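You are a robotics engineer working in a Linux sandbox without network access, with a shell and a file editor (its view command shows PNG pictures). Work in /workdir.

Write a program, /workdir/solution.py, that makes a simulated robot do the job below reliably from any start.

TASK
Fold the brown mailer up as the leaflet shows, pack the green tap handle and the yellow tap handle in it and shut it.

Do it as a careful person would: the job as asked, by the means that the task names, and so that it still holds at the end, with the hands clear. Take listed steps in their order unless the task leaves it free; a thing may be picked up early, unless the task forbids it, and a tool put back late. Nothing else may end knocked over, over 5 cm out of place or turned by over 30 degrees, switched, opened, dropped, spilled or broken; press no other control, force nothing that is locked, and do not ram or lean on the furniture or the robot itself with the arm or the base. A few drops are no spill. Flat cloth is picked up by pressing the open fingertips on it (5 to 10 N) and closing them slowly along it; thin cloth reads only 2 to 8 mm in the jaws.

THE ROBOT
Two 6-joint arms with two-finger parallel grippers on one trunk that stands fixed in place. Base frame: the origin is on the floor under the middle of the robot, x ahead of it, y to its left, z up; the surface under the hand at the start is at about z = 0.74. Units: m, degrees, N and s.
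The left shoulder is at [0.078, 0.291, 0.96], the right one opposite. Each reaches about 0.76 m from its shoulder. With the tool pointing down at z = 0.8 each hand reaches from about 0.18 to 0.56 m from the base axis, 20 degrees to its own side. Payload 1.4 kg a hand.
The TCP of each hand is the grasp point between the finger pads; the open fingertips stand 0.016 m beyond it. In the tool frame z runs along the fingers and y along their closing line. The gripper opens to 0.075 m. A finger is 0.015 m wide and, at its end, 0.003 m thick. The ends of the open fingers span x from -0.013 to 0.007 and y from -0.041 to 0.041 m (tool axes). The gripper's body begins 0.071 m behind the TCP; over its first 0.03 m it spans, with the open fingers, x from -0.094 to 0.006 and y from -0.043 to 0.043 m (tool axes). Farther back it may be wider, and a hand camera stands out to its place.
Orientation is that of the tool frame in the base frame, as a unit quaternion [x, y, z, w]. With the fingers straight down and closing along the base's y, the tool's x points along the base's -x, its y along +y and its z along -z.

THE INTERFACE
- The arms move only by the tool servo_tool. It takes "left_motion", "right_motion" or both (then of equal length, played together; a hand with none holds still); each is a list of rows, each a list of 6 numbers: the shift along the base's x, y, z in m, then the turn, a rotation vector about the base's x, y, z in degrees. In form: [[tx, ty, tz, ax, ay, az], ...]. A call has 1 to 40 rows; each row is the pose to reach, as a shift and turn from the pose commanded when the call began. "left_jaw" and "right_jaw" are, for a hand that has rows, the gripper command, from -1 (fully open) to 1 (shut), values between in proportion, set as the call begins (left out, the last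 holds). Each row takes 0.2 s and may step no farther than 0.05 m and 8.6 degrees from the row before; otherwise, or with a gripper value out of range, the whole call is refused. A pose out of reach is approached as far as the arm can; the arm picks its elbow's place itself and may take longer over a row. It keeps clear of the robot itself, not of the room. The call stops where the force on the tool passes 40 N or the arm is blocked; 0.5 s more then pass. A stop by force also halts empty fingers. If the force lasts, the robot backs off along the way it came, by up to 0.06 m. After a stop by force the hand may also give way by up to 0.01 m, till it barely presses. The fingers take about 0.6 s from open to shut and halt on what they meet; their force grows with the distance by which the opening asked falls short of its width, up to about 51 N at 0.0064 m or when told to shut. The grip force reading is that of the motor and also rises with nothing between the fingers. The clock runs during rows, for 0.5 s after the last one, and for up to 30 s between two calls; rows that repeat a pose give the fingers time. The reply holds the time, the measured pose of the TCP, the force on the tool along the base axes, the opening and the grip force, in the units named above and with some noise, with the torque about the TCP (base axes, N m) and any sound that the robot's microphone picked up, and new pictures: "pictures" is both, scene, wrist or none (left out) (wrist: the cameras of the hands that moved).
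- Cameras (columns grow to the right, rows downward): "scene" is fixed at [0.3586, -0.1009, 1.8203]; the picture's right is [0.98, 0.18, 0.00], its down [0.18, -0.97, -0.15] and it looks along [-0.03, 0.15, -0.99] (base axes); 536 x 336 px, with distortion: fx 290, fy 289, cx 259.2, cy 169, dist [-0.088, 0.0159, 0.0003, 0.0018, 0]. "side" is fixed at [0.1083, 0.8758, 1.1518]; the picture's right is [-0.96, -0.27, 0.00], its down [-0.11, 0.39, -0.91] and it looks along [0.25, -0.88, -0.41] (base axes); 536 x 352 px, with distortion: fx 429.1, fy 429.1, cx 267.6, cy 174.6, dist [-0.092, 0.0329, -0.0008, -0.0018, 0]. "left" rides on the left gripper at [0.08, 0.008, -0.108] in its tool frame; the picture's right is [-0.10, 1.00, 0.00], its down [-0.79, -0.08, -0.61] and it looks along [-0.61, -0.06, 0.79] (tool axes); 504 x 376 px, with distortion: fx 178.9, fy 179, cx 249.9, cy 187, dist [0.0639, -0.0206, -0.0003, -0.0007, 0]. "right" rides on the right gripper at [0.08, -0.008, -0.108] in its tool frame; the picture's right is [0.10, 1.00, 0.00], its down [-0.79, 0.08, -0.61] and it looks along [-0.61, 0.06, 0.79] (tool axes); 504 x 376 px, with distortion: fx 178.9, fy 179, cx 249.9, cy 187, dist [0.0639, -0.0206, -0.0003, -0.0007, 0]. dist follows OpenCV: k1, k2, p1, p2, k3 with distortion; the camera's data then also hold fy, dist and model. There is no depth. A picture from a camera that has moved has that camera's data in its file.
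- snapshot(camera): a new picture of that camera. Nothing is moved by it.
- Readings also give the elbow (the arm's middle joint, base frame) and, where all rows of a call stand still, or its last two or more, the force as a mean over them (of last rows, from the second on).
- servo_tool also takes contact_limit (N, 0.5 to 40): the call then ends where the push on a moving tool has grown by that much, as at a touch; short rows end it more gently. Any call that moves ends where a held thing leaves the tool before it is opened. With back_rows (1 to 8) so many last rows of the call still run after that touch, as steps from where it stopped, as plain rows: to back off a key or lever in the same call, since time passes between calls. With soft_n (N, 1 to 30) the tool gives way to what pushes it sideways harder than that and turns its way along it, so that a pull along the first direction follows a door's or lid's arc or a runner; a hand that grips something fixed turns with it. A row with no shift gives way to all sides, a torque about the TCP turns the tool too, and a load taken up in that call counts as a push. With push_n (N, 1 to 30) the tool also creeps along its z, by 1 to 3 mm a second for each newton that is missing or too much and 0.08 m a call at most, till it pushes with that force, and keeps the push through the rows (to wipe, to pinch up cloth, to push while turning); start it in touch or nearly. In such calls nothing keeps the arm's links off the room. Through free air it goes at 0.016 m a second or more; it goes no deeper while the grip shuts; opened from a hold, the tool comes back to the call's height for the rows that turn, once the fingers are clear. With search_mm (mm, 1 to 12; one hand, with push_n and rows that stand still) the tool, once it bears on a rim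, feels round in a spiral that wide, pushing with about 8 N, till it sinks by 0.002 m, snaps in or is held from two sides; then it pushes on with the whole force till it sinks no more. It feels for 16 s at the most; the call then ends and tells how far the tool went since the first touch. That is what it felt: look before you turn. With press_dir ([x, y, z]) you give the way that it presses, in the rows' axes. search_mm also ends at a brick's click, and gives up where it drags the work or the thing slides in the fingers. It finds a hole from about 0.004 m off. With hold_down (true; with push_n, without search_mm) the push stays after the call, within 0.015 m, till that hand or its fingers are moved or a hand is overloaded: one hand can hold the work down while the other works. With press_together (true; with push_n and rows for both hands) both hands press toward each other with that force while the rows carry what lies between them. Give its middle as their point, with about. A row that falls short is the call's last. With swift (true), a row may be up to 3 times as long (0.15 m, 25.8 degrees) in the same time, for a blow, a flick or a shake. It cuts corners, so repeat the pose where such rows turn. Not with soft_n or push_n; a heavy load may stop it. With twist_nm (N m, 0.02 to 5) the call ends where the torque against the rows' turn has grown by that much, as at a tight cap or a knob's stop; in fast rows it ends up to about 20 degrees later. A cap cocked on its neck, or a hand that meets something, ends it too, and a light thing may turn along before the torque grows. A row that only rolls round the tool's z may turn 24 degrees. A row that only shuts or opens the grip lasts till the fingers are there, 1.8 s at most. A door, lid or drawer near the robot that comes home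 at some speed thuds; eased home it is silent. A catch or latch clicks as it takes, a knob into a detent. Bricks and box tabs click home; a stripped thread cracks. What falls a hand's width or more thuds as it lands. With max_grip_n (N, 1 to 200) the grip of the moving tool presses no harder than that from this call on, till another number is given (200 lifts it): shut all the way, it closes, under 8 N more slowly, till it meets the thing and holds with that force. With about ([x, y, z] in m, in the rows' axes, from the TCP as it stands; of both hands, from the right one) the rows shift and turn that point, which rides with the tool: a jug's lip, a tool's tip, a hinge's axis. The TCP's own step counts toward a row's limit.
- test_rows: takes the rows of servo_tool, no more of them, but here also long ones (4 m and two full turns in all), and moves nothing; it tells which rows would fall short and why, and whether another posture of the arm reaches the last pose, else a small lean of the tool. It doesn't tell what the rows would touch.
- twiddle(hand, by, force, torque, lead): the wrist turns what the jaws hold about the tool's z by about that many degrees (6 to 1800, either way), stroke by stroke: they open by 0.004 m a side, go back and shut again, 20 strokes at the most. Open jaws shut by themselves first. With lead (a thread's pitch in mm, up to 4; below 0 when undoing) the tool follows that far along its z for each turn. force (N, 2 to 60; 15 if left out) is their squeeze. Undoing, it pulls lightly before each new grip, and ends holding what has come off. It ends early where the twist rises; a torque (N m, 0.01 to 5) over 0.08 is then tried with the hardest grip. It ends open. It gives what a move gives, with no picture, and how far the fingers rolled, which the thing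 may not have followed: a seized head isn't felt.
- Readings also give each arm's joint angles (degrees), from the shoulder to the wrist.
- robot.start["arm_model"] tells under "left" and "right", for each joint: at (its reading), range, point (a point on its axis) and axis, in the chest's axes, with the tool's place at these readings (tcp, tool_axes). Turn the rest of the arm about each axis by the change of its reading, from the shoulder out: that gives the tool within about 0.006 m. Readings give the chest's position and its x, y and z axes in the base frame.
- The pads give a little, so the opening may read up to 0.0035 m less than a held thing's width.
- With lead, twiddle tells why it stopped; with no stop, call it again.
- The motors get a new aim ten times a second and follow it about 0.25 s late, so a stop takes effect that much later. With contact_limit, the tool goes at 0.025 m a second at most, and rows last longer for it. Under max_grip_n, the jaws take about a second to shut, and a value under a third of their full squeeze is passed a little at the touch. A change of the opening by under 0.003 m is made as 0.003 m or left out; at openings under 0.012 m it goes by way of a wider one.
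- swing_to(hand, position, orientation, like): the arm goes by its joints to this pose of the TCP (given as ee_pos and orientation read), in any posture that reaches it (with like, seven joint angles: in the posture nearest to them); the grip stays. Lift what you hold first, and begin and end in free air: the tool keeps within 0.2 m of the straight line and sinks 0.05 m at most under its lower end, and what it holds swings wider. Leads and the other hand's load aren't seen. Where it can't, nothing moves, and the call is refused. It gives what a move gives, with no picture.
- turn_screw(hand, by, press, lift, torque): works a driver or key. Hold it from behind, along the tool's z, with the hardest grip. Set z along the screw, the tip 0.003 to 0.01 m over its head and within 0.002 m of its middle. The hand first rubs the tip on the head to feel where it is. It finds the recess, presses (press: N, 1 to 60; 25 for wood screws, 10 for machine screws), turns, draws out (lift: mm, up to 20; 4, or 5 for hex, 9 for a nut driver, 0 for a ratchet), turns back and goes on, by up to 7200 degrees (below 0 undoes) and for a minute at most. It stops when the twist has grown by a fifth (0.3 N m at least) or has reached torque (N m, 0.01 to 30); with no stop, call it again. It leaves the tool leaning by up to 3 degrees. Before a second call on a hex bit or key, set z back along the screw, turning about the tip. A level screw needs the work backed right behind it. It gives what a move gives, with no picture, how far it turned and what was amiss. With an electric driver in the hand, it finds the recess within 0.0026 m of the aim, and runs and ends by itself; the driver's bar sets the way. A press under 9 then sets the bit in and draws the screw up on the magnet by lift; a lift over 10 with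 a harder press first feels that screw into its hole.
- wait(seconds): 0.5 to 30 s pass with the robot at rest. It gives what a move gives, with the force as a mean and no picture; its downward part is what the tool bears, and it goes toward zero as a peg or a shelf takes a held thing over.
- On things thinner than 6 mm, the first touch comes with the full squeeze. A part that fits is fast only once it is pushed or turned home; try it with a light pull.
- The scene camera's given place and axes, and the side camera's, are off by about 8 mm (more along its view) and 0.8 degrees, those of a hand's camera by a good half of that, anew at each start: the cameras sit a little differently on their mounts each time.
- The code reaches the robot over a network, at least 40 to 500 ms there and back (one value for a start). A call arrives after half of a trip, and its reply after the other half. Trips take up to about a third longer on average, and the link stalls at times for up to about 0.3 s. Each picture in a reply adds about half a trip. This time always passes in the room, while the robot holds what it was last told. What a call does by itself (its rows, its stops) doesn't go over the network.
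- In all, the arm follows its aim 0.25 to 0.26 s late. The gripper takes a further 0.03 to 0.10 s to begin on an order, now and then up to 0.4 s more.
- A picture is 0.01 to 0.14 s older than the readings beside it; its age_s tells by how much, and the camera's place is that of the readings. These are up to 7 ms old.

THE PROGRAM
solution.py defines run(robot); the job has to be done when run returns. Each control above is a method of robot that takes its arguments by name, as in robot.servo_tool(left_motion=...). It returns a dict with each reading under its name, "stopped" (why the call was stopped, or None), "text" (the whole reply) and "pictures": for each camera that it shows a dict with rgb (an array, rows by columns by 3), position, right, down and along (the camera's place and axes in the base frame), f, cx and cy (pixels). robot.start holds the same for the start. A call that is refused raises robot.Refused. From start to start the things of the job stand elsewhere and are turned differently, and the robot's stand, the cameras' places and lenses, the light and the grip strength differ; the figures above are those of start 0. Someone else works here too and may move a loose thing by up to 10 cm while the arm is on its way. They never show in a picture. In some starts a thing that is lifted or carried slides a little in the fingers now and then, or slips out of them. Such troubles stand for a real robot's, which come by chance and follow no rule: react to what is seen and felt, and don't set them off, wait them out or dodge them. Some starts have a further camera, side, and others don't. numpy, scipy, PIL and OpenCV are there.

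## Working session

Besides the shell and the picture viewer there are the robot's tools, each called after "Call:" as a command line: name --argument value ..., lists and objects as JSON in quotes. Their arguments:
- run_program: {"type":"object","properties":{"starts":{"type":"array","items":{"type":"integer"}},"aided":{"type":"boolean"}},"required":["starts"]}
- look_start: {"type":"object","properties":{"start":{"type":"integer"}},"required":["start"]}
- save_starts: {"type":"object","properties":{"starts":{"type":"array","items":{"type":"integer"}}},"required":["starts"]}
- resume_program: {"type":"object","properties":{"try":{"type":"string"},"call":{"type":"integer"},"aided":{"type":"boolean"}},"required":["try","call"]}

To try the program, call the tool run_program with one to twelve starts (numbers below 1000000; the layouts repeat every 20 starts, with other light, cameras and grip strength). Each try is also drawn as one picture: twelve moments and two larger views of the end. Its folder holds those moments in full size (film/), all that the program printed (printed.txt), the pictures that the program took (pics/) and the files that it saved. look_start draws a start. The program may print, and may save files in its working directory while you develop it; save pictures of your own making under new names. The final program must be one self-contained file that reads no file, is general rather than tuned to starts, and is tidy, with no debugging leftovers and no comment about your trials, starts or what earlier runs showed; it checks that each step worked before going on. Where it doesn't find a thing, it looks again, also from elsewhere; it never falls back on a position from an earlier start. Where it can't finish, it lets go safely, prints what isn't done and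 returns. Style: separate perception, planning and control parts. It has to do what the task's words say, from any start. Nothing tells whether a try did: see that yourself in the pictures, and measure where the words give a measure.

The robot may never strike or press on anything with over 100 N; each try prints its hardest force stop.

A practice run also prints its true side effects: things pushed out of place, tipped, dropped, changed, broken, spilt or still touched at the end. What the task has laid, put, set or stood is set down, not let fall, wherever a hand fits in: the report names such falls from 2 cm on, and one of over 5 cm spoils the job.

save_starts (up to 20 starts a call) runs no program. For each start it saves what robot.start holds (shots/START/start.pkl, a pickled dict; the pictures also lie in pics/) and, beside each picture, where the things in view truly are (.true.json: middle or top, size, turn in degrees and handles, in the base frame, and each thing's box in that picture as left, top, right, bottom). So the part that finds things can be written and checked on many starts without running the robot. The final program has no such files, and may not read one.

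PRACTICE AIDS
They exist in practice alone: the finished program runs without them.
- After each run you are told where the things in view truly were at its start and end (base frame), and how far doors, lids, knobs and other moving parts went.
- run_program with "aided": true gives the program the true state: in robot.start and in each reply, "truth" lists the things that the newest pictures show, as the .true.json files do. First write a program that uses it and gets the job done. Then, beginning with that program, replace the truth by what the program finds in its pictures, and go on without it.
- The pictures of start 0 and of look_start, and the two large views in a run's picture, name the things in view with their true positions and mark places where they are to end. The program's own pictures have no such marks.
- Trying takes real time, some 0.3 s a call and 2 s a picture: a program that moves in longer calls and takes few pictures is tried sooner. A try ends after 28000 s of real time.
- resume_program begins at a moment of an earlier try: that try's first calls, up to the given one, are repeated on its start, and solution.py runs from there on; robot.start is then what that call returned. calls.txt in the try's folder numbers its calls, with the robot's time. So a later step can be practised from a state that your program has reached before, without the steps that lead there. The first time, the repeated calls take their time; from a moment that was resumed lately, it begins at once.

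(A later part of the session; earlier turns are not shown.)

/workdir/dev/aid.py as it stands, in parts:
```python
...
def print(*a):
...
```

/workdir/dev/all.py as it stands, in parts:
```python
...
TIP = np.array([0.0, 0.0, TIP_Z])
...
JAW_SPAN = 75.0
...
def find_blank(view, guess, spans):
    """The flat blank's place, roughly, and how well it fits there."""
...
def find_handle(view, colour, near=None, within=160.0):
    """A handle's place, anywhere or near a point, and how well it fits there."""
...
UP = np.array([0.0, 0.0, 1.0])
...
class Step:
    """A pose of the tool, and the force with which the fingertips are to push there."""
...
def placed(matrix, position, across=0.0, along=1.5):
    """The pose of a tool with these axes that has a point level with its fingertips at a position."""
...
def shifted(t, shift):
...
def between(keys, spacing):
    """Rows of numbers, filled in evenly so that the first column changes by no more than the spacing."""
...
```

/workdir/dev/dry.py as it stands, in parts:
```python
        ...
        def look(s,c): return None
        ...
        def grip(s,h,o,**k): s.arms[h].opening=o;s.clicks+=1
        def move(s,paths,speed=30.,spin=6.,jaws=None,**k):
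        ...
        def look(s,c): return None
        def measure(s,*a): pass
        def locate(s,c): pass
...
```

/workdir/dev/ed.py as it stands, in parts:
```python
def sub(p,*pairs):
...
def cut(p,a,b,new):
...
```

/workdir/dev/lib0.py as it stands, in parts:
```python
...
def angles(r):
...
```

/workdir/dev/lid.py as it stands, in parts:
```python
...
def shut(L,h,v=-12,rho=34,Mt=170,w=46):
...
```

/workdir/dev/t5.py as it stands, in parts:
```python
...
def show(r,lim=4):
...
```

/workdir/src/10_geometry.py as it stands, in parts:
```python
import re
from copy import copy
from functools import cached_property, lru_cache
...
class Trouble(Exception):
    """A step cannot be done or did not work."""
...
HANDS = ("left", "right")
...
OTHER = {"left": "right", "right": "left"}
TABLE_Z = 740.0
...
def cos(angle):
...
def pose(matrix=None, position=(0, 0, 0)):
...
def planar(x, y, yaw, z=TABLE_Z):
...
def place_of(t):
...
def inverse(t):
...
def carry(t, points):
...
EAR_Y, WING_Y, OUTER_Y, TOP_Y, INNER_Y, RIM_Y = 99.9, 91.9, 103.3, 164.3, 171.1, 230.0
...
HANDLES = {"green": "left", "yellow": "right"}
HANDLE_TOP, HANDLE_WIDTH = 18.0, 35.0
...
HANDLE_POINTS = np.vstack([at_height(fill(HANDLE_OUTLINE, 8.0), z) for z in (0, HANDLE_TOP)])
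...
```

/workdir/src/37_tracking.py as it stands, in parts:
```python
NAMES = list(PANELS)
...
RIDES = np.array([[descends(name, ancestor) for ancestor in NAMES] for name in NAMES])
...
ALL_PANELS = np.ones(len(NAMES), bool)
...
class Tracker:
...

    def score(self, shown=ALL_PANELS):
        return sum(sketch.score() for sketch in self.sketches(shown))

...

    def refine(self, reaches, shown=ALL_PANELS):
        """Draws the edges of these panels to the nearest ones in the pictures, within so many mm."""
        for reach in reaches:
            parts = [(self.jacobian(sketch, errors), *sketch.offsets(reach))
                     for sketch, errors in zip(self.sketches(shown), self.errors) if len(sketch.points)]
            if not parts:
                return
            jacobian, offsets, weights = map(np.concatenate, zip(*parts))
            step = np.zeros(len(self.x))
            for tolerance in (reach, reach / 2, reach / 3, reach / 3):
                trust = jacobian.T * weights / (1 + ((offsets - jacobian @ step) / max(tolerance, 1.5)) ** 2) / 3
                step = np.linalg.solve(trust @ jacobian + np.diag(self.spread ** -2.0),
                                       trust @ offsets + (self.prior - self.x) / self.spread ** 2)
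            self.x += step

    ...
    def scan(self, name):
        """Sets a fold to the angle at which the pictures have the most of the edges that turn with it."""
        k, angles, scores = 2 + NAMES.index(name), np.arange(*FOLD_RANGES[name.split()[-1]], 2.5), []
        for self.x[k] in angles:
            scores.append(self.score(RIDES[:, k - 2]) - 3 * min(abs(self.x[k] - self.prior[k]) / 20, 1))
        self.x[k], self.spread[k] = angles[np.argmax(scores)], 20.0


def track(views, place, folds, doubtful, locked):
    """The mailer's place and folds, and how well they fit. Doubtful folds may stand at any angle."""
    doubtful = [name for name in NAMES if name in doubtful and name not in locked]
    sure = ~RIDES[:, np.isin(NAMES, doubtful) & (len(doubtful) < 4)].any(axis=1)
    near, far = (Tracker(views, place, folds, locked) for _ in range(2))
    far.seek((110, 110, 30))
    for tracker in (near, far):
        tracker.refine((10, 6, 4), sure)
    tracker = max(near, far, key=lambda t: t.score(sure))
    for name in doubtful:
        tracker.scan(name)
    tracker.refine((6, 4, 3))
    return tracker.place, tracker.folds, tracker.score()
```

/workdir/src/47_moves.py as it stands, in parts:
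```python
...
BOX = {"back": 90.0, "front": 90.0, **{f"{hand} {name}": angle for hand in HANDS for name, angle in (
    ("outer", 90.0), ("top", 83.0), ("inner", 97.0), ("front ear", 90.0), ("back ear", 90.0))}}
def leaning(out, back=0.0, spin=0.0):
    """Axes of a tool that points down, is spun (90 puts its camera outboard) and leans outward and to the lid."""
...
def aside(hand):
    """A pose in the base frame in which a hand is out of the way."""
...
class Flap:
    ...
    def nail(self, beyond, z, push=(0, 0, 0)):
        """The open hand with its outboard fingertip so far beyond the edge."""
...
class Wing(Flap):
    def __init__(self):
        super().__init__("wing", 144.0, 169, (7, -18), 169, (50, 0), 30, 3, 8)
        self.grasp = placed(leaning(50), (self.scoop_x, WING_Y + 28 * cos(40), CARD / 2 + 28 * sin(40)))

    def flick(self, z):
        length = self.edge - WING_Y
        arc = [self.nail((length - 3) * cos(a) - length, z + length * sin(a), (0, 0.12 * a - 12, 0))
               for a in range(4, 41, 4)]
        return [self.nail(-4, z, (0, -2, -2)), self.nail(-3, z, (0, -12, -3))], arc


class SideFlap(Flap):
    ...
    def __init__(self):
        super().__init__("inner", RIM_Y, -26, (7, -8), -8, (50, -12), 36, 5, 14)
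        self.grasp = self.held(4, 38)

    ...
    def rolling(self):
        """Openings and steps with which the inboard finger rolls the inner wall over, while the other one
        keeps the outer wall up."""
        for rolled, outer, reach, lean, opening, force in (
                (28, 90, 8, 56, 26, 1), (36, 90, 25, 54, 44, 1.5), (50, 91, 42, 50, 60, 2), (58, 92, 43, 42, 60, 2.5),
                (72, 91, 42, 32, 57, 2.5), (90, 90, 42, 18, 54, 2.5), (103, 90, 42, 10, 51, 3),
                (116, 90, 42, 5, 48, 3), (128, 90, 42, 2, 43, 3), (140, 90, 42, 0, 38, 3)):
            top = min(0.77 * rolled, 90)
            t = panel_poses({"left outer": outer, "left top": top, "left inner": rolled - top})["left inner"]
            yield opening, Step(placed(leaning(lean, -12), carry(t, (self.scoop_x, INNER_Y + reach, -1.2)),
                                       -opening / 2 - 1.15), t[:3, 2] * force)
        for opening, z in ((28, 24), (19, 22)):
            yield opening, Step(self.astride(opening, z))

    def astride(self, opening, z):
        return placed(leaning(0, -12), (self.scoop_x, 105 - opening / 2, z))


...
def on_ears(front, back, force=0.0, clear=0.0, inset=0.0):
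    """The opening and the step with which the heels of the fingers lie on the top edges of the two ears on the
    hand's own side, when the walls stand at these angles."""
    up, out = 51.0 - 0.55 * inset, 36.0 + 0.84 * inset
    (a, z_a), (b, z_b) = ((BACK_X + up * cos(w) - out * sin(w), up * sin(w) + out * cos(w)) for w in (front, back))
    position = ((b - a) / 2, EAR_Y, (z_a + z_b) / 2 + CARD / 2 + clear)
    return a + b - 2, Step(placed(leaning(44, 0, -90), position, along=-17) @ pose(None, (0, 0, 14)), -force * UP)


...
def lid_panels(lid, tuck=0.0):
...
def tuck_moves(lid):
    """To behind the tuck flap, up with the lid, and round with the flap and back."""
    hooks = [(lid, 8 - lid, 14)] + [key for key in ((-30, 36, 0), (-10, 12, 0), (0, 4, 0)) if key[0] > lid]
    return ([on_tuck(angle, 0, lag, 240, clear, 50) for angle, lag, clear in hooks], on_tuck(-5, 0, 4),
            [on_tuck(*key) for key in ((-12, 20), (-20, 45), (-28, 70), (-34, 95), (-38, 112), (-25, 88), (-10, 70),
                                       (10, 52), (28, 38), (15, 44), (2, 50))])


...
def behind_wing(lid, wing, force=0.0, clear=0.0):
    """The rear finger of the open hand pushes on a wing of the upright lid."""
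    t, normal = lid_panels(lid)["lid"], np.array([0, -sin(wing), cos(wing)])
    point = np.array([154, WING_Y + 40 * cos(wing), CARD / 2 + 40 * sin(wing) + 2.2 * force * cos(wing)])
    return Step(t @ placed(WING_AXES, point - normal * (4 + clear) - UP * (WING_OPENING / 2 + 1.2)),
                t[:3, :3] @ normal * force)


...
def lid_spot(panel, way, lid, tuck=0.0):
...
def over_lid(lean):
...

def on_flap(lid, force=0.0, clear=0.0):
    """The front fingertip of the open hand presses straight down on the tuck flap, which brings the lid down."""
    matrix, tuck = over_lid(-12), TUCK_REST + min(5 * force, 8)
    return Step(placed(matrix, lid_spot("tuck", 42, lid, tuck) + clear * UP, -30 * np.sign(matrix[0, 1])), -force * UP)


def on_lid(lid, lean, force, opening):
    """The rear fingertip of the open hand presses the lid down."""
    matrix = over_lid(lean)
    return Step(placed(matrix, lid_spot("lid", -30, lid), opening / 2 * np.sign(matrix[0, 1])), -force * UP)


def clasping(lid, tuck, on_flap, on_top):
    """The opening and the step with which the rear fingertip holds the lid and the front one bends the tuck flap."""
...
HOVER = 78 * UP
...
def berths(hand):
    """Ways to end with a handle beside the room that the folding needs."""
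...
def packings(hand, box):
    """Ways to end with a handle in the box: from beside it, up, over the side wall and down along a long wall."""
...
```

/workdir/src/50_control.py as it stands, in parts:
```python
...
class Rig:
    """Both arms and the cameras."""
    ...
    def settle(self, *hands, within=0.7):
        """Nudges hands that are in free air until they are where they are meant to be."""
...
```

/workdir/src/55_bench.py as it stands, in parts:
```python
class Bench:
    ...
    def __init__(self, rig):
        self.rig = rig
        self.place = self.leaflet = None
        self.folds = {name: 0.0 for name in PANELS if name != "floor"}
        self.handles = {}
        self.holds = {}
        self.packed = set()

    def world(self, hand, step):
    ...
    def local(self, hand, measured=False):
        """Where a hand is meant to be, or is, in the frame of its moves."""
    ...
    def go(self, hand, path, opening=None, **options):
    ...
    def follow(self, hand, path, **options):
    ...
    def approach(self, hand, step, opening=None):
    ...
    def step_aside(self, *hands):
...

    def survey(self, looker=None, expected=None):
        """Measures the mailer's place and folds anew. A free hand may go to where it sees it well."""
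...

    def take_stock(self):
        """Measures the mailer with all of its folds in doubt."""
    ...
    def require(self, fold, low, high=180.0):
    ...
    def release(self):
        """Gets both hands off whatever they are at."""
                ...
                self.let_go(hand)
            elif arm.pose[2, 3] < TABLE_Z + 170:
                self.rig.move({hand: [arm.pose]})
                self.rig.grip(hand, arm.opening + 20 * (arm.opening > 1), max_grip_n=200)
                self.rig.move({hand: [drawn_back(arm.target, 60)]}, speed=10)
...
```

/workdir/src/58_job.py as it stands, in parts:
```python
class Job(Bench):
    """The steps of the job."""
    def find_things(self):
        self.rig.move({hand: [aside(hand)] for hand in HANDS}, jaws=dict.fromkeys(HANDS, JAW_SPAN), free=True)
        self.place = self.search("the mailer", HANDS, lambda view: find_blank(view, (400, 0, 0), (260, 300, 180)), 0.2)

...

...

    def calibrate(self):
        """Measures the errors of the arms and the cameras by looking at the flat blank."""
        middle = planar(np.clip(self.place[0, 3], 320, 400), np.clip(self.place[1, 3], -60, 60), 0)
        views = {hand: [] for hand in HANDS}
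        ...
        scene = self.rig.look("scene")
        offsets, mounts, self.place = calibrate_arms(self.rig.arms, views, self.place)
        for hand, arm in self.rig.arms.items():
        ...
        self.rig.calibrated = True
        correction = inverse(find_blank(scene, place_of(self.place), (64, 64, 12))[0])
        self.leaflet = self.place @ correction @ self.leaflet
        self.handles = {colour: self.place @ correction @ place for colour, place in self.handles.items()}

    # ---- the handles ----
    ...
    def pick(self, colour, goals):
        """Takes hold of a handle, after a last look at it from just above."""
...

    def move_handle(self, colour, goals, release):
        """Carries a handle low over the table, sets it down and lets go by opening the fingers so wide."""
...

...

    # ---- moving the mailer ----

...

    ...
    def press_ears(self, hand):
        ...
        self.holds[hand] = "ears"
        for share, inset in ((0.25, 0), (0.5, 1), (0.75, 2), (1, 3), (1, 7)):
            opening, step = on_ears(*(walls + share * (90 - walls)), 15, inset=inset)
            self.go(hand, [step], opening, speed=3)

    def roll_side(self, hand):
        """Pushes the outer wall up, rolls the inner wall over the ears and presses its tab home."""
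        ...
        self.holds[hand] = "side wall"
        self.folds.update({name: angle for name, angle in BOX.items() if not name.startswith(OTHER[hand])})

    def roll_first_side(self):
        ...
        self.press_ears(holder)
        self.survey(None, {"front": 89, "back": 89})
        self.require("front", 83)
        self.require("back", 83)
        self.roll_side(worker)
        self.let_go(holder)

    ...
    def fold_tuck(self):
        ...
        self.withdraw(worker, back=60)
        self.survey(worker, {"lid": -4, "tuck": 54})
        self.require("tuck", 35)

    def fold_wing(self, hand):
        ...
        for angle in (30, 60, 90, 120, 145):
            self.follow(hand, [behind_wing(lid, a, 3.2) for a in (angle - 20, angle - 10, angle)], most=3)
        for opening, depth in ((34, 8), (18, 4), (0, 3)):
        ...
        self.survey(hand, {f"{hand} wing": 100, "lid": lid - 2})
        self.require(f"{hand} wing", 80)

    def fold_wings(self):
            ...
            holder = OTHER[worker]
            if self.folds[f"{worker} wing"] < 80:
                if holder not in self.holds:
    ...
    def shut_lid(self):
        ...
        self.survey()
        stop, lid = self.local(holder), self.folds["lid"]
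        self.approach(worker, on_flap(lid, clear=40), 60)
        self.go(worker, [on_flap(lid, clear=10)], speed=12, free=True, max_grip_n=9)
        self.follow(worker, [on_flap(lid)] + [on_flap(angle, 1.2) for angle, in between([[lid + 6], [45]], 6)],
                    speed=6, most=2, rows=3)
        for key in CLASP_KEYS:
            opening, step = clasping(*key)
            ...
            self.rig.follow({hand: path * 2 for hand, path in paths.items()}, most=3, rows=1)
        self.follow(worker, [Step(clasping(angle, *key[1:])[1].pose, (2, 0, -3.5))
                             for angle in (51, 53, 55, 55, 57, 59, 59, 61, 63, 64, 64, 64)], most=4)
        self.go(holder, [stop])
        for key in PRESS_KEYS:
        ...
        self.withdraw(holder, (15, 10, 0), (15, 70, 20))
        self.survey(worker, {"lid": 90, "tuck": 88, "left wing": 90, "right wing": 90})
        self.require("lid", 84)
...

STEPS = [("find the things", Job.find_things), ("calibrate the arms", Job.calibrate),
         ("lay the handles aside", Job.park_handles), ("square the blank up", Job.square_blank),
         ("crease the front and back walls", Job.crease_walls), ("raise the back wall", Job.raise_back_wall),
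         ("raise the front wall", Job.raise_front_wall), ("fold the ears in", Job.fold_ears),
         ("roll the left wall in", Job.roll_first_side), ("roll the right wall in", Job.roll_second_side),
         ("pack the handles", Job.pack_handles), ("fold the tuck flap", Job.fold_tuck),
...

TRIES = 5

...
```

```bash
cd /workdir/dev; python3 - <<'EOF'
from ed import *
sub('src/37_tracking.py',('''    sure = ~RIDES[:, np.isin(NAMES, doubtful) & (len(doubtful) < 4)].any(axis=1)
''','''    shown = np.array([name not in locked or not name.endswith(("ear", "inner")) for name in NAMES])
    sure = shown & ~RIDES[:, np.isin(NAMES, doubtful) & (len(doubtful) < 4)].any(axis=1)
'''),('''    tracker.refine((6, 4, 3))
    return tracker.place, tracker.folds, tracker.score()''','''    tracker.refine((6, 4, 3), shown)
    return tracker.place, tracker.folds, tracker.score(shown)'''),
('def score(self, shown=ALL_PANELS):','def score(self, shown):'),('def refine(self, reaches, shown=ALL_PANELS):','def refine(self, reaches, shown):'),
('''        self.x[k], self.spread[k] = angles[np.argmax(scores)], 20.0''','''        self.x[k], self.spread[k] = angles[np.argmax(scores)], 20.0
        self.prior[k] = self.x[k]'''))
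sub('src/55_bench.py',('''        self.handles = {}
        self.holds = {}
        self.packed = set()
''','''        self.locked = set()
        self.handles = {}
        self.holds = {}
        self.laden = set()
'''),
('''    def survey(self, looker''','''    def measure(self, views, doubtful):
        place, folds, fit = track(views, self.place, self.folds, doubtful, self.locked)
        if fit < 50:
            raise Trouble("the pictures do not show the mailer as it should be")
        self.place, self.folds = place, folds

    def survey(self, looker'''),
('''            elif arm.pose[2, 3] < TABLE_Z + 170:
                self.rig.move({hand: [arm.pose]})
''','''            elif arm.pose[2, 3] < TABLE_Z + 190:
                self.rig.move({hand: [arm.pose]})
                if hand in self.laden and arm.opening > HANDLE_WIDTH / 2:
                    self.rig.move({hand: [shifted(arm.pose, (TABLE_Z + 5 - carry(arm.pose, TIP)[2]) * UP)]}, speed=8)
                self.laden.discard(hand)
'''))
sub('src/47_moves.py',('144.0, 169, (7, -18), 169','144.0, 169, (18, -18), 169'),
('(0, 0.12 * a - 12, 0))','(0, 0.07 * a - 7.5, 0))'),('self.nail(-3, z, (0, -12, -3))','self.nail(-3, z, (0, -7, -2))'),
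('RIM_Y, -26, (7, -8), -8','RIM_Y, -26, (18, -18), -8'),
('Step(placed(leaning(lean, -12), carry','Step(placed(leaning(lean, 0.15 * lean - 20), carry'),
('return placed(leaning(0, -12), (self.scoop_x, 105','return placed(leaning(0, -20), (self.scoop_x, 105'),
('position = ((b - a) / 2, EAR_Y','position = ((b - a) / 2 + 0.25 * force, EAR_Y'),
('''(-25, 88), (-10, 70),
                                       (10, 52), (28, 38), (15, 44), (2, 50))])''','''(-25, 88), (-10, 70),
                                       (12, 50), (0, 50), (-10, 52))])'''),
('2.2 * force * cos(wing)])','2.2 * force * min(cos(wing), 0)])'))
cut('src/47_moves.py','def on_flap(','def on_lid(','''def on_flap(lid, tuck, force=0.0, clear=0.0):
    """The front fingertip of the open hand pushes on the tuck flap, which brings the lid down."""
    matrix = over_lid(np.interp(lid + tuck, (30, 105), (18, -12)))
    inward = lid_panels(lid, tuck)["tuck"][:3, 2]
    return Step(placed(matrix, lid_spot("tuck", 41, lid, tuck) - clear * inward, -31 * np.sign(matrix[0, 1])),
                force * inward)


''')
sub('src/58_job.py',
('''        middle = planar(np.clip(self.place[0, 3], 320''','''        self.find_things()
        before = self.place
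        middle = planar(np.clip(self.place[0, 3], 320'''),
('''        offsets, mounts, self.place = calibrate_arms''','''        after = find_blank(scene, place_of(before), (120, 120, 30))[0]
        if np.linalg.norm((place_of(after) - place_of(before)) * [1, 1, 4]) > 20:
            raise Trouble("the mailer has been moved")
        offsets, mounts, self.place = calibrate_arms'''),
('''        correction = inverse(find_blank(scene, place_of(self.place), (64, 64, 12))[0])
        self.leaflet = self.place @ correction @ self.leaflet
        self.handles = {colour: self.place @ correction @ place for colour, place in self.handles.items()}
''','''        correction = self.place @ inverse(after)
        self.leaflet = correction @ self.leaflet
        self.handles = {colour: correction @ place for colour, place in self.handles.items()}
'''),
('''        self.rig.move({hand: [aside(hand)] for hand in HANDS}, jaws=dict.fromkeys(HANDS, JAW_SPAN), free=True)
''','''        self.rig.move({hand: [aside(hand)] for hand in HANDS}, jaws=dict.fromkeys(HANDS, JAW_SPAN), free=True)
'''),
('''STEPS = [("find the things", Job.find_things), ("calibrate the arms", Job.calibrate),
''','''STEPS = [("find the things and calibrate the arms", Job.calibrate),
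'''),
('''        for share, inset in ((0.25, 0), (0.5, 1), (0.75, 2), (1, 3), (1, 7)):
            opening, step = on_ears(*(walls + share * (90 - walls)), 15, inset=inset)
            self.go(hand, [step], opening, speed=3)
''','''        for share, inset in ((0.25, 0), (0.5, 1), (0.75, 2), (1, 3)):
            opening, step = on_ears(*(walls + share * (90 - walls)), 15, inset=inset)
            self.go(hand, [step], opening, speed=3)
        for inset in (6, 9, None):
            self.survey(None, {"front": 87, "back": 87})
            walls = self.folds["front"], self.folds["back"]
            if inset is None or min(walls) > 86 or max(walls) > 90.3:
                break
            opening, step = on_ears(90, 90, 15, inset=inset)
            self.go(hand, [step], opening, speed=3)
        self.require("front", 83)
        self.require("back", 83)
'''),
('''        self.survey(None, {"front": 89, "back": 89})
        self.require("front", 83)
        self.require("back", 83)
        self.roll_side(worker)''','''        self.roll_side(worker)'''),
('''        self.folds.update({name: angle for name, angle in BOX.items() if not name.startswith(OTHER[hand])})
''','''        self.locked |= {name for name in BOX if name.startswith((hand, *(("front", "back") if self.locked else ())))}
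        self.folds.update({name: BOX[name] for name in self.locked})
'''),
('self.survey(worker, {"lid": -4, "tuck": 54})','self.survey(worker, {"lid": -14, "tuck": 52})'),
('[behind_wing(lid, a, 3.2) for a in','[behind_wing(lid, a, min(1 + a / 45, 3.2)) for a in'),
('self.require(f"{hand} wing", 80)','self.require(f"{hand} wing", 86)'),('if self.folds[f"{worker} wing"] < 80:','if self.folds[f"{worker} wing"] < 86:'),
('''        stop, lid = self.local(holder), self.folds["lid"]
        self.approach(worker, on_flap(lid, clear=40), 60)
        self.go(worker, [on_flap(lid, clear=10)], speed=12, free=True, max_grip_n=9)
        self.follow(worker, [on_flap(lid)] + [on_flap(angle, 1.2) for angle, in between([[lid + 6], [45]], 6)],
                    speed=6, most=2, rows=3)
''','''        stop, rest = self.local(holder), (self.folds["lid"], self.folds["tuck"])
        self.approach(worker, on_flap(*rest, clear=35), 60)
        self.go(worker, [on_flap(*rest, clear=10)], speed=12, free=True, max_grip_n=9)
        self.rig.settle(worker)
        self.follow(worker, [on_flap(*key) for key in between([(*rest, 0.3), (46, rest[1] + 17, 1.2)], 6)],
                    speed=6, most=2, rows=3)
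        self.survey(None, {"lid": 44, "tuck": 63})
        self.require("lid", 34, 60)
'''),
('''        self.follow(worker, [Step(clasping(angle, *key[1:])[1].pose, (2, 0, -3.5))
                             for angle in (51, 53, 55, 55, 57, 59, 59, 61, 63, 64, 64, 64)], most=4)
''','''        self.survey(None, {"lid": 49, "tuck": 110})
        self.require("tuck", 95)
        self.follow(worker, [Step(clasping(angle, *key[1:])[1].pose, (2, 0, -3.5))
                             for angle in (51, 53, 55, 55, 57, 59, 59, 61, 63, 64, 64, 64)], most=4)
        self.survey(None, {"lid": 63, "tuck": 111})
        self.require("tuck", 95)
'''),
('''{"lid": 90, "tuck": 88, "left wing": 90, "right wing": 90})''','''{"lid": 90, "tuck": 88})'''))
cut('src/58_job.py','    def move_handle(','    # ---- moving the mailer','''    def regauge(self, colour, grasp):
        """The grasp as the hand's camera shows it: a handle may slide in the fingers."""
        hand = HANDLES[colour]
        held = self.rig.arms[hand].pose @ inverse(grasp)
        view, lying = self.rig.look(hand), planar(*place_of(held))
        view.pose = lying @ inverse(held) @ view.pose
        place, fit = find_handle(view, colour, lying[:3, 3], 90)
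        slid = place_of(inverse(lying) @ place)
        return shifted(grasp, (-slid[0], 0, 0)) if fit > 0.33 and abs(slid[2]) < 20 else grasp

    def move_handle(self, colour, goals, release):
        """Carries a handle low over the table, sets it down and lets go by opening the fingers so wide."""
        hand = HANDLES[colour]
        grasp, way = self.pick(colour, goals)
        self.laden.add(hand)
        for stops, speed in ((way[:1], 8), (way[1:12], 20), (way[12:-1], 20), (way[-2:-1], 8)):
            self.rig.move({hand: [stop @ grasp for stop in stops]}, speed=speed)
            if self.rig.arms[hand].opening < HANDLE_WIDTH / 2:
                raise Trouble(f"the {colour} handle has slipped out of the fingers")
            self.handles[colour] = planar(*place_of(stops[-1]))
            grasp = self.regauge(colour, grasp)
        self.rig.settle(hand)
        self.rig.move({hand: [way[-1] @ grasp]}, speed=8)
        self.rig.grip(hand, release)
        self.laden.remove(hand)
        self.rig.move({hand: [shifted(way[-1] @ grasp, way[-1][:3, :3] @ HOVER)]}, speed=12)
        self.locate(colour)

    def parked(self, colour):
        return colour in self.handles and np.all(
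            np.abs(carry(self.handles[colour], HANDLE_POINTS)[:, :2] - berths(HANDLES[colour])[0][-1][:2, 3]) < (110, 45))

    def packed(self, colour):
        return np.all(np.abs(carry(inverse(self.place) @ self.handles[colour], HANDLE_POINTS)[:, :2]) < (64, 100))

    def park_handles(self):
        """Lays the handles beside the room that the folding needs."""
        for colour, hand in HANDLES.items():
            if not self.parked(colour):
                self.move_handle(colour, berths(hand), JAW_SPAN)
                self.step_aside(hand)
            if not self.parked(colour):
                raise Trouble(f"the {colour} handle is not where it was to be laid")

    def pack_handles(self):
        for colour, hand in HANDLES.items():
            self.survey(hand)
            self.locate(colour)
            if not self.packed(colour):
                self.step_aside(*HANDS)
                self.move_handle(colour, packings(hand, self.place), HANDLE_WIDTH + 7)
                self.survey(hand)
            if not self.packed(colour):
                raise Trouble(f"the {colour} handle is not in the box")

''')
cut('src/58_job.py','TRIES = 5',None,'''TRIES = 6


def persist(job, what, step):
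    """Does a step. After a mishap the hands let go, and it is taken up again from what the pictures show."""
    for attempt in range(1, TRIES + 1):
        try:
            if attempt > 1 and job.rig.calibrated:
                job.take_stock()
            step(job)
            return True
        except (Trouble, job.rig.robot.Refused) as trouble:
            print(f"Try {attempt} to {what}: {trouble}.")
            with suppress(Trouble, job.rig.robot.Refused):
                job.release()
    return False


def run(robot):
    job = Job(Rig(robot))
    for number, (what, step) in enumerate(STEPS):
        if not persist(job, what, step):
            print("Not done: " + "; ".join(what for what, _ in STEPS[number:]) + ".")
            return
    print("The mailer is folded, packed and shut.")
''')
sub('src/10_geometry.py',('from copy import copy','from contextlib import suppress\nfrom copy import copy'))
EOF
cat dry.py
```

```text
"""usage: dry.py start [leaflet x] : runs the job kinematically and reports tight spots"""
import sys,json
from base import *
import base
G=base.__dict__
def dry(st,leaf=None,first=2,until=99,force=None):
    S=load(st);T={}
    for f in glob.glob(f'/workdir/shots/{st}/pics/*.true.json'):
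        for x in json.load(open(f))['things']: T[x['name']]=x
    class Fake: start=S
    worst={}
    class Dry(Rig):
        def call(s,*a,**k): s.clicks+=1;return s.reply
        def look(s,c): return None
        def play(s,aims,options): s.aims=aims
        def grip(s,h,o,**k): s.arms[h].opening=o;s.clicks+=1
        def move(s,paths,speed=30.,spin=6.,jaws=None,**k):
            for h,o in (jaws or {}).items(): s.arms[h].opening=o
            Q={h:s.arms[h].trace(subdivide(Step(s.arms[h].target,s.arms[h].push),p,speed,spin)) for h,p in paths.items()}
            Rig.move(s,paths,speed,spin,jaws,**{**k,'free':False});g=dict(arms=99,trunk=99,low=99,joint=99,leaf=99,handle=99)
            for h in Q:
                a=s.arms[h];other=cKDTree(np.vstack(s.arms[OTHER[h]].parts));lf=cKDTree(carry(job.leaflet,LEAFLET_POINTS))
                hd=cKDTree(np.vstack([np.zeros((1,3))]+[carry(p,HANDLE_POINTS) for p in job.handles.values() if abs(p[1,3])>150]))
                for q,aim in zip(Q[h],s.aims[h]):
                    parts=arm_parts(a.chain,q,a.opening);P=np.vstack(parts[:6]+parts[7:])
                    for n,val in dict(arms=other.query(P,distance_upper_bound=30)[0].min(),leaf=lf.query(P,distance_upper_bound=40)[0].min(),handle=hd.query(P,distance_upper_bound=30)[0].min(),
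                        trunk=min(trunk_distance(P).min(),trunk_distance(np.vstack(arm_parts(a.chain,aim,a.opening)[:6]+arm_parts(a.chain,aim,a.opening)[7:])).min()),joint=a.chain.margin(aim),low=np.vstack(parts[2:6]+parts[7:])[:,2].min()-TABLE_Z).items(): g[n]=min(g[n],val)
                a.q=a.goal.copy();a.aim=s.aims[h][-1]
            fr='/'.join(f.name for f in traceback.extract_stack() if hasattr(Job,f.name) and f.name not in('go','follow','travel','__init__'))+':'+str([f.lineno for f in traceback.extract_stack() if hasattr(Job,f.name) and f.name!='__init__'][0])
            for n,lim in dict(arms=10,trunk=5,low=10,joint=7,leaf=20,handle=15).items():
                if g[n]<lim and not(n=='handle' and 'pa' in fr): worst.setdefault(fr,{});worst[fr][n]=round(min(g[n],worst[fr].get(n,99)))
    class J(Job):
        def look(s,c): return None
        def measure(s,*a): pass
        def locate(s,c): pass
        def pinch(s,h,w,*a): s.rig.arms[h].opening=35 if 'handle' in w else 2
    job=J(Dry(Fake));job.place=true_place(T);job.leaflet=planar(leaf or LEAF[st],LEAFY[st],0)
    job.handles={c:planar(*np.array(T[c+' tap handle']['centre'][:2])*1000,T[c+' tap handle']['yaw']) for c in HANDLES}
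    for h,a in job.rig.arms.items(): a.q=a.chain.posture(aside(h),a.q);a.give_in()
    if force:
        st=(st,*force);job.handles={c:berths(h)[0][1] for c,h in HANDLES.items()};job.place=planar(*force);J.slide=lambda s,*x:None
        if first>5: job.folds.update({'back':72,'lid':-35,'right wing':22,'front':28})
        if first>9: job.folds.update(BOX)
    for k,(what,step) in list(enumerate(STEPS))[first:until]:
        t0=time.time()
        try: step(job)
        except Trouble as e: print(st,k,'TROUBLE',e,[f'{f.name}:{f.lineno}' for f in traceback.extract_tb(e.__traceback__)][1:]);break
        finally:
            for fr,w in worst.items(): print(st,k,fr,w)
            worst.clear()
LEAF=[593,605,595,708,616,607,611,599,621,733,781,619,613,611,713,596,609,607,606,605]
LEAFY=[122,-20,-31,19,-9,-46,-197,76,61,-115,-54,-147,-85,-38,86,20,-165,43,139,-167]
if __name__=='__main__':
    a=sys.argv[1:]
    for st in eval(a[0]+','): dry(st,*map(eval,a[1:]))
```

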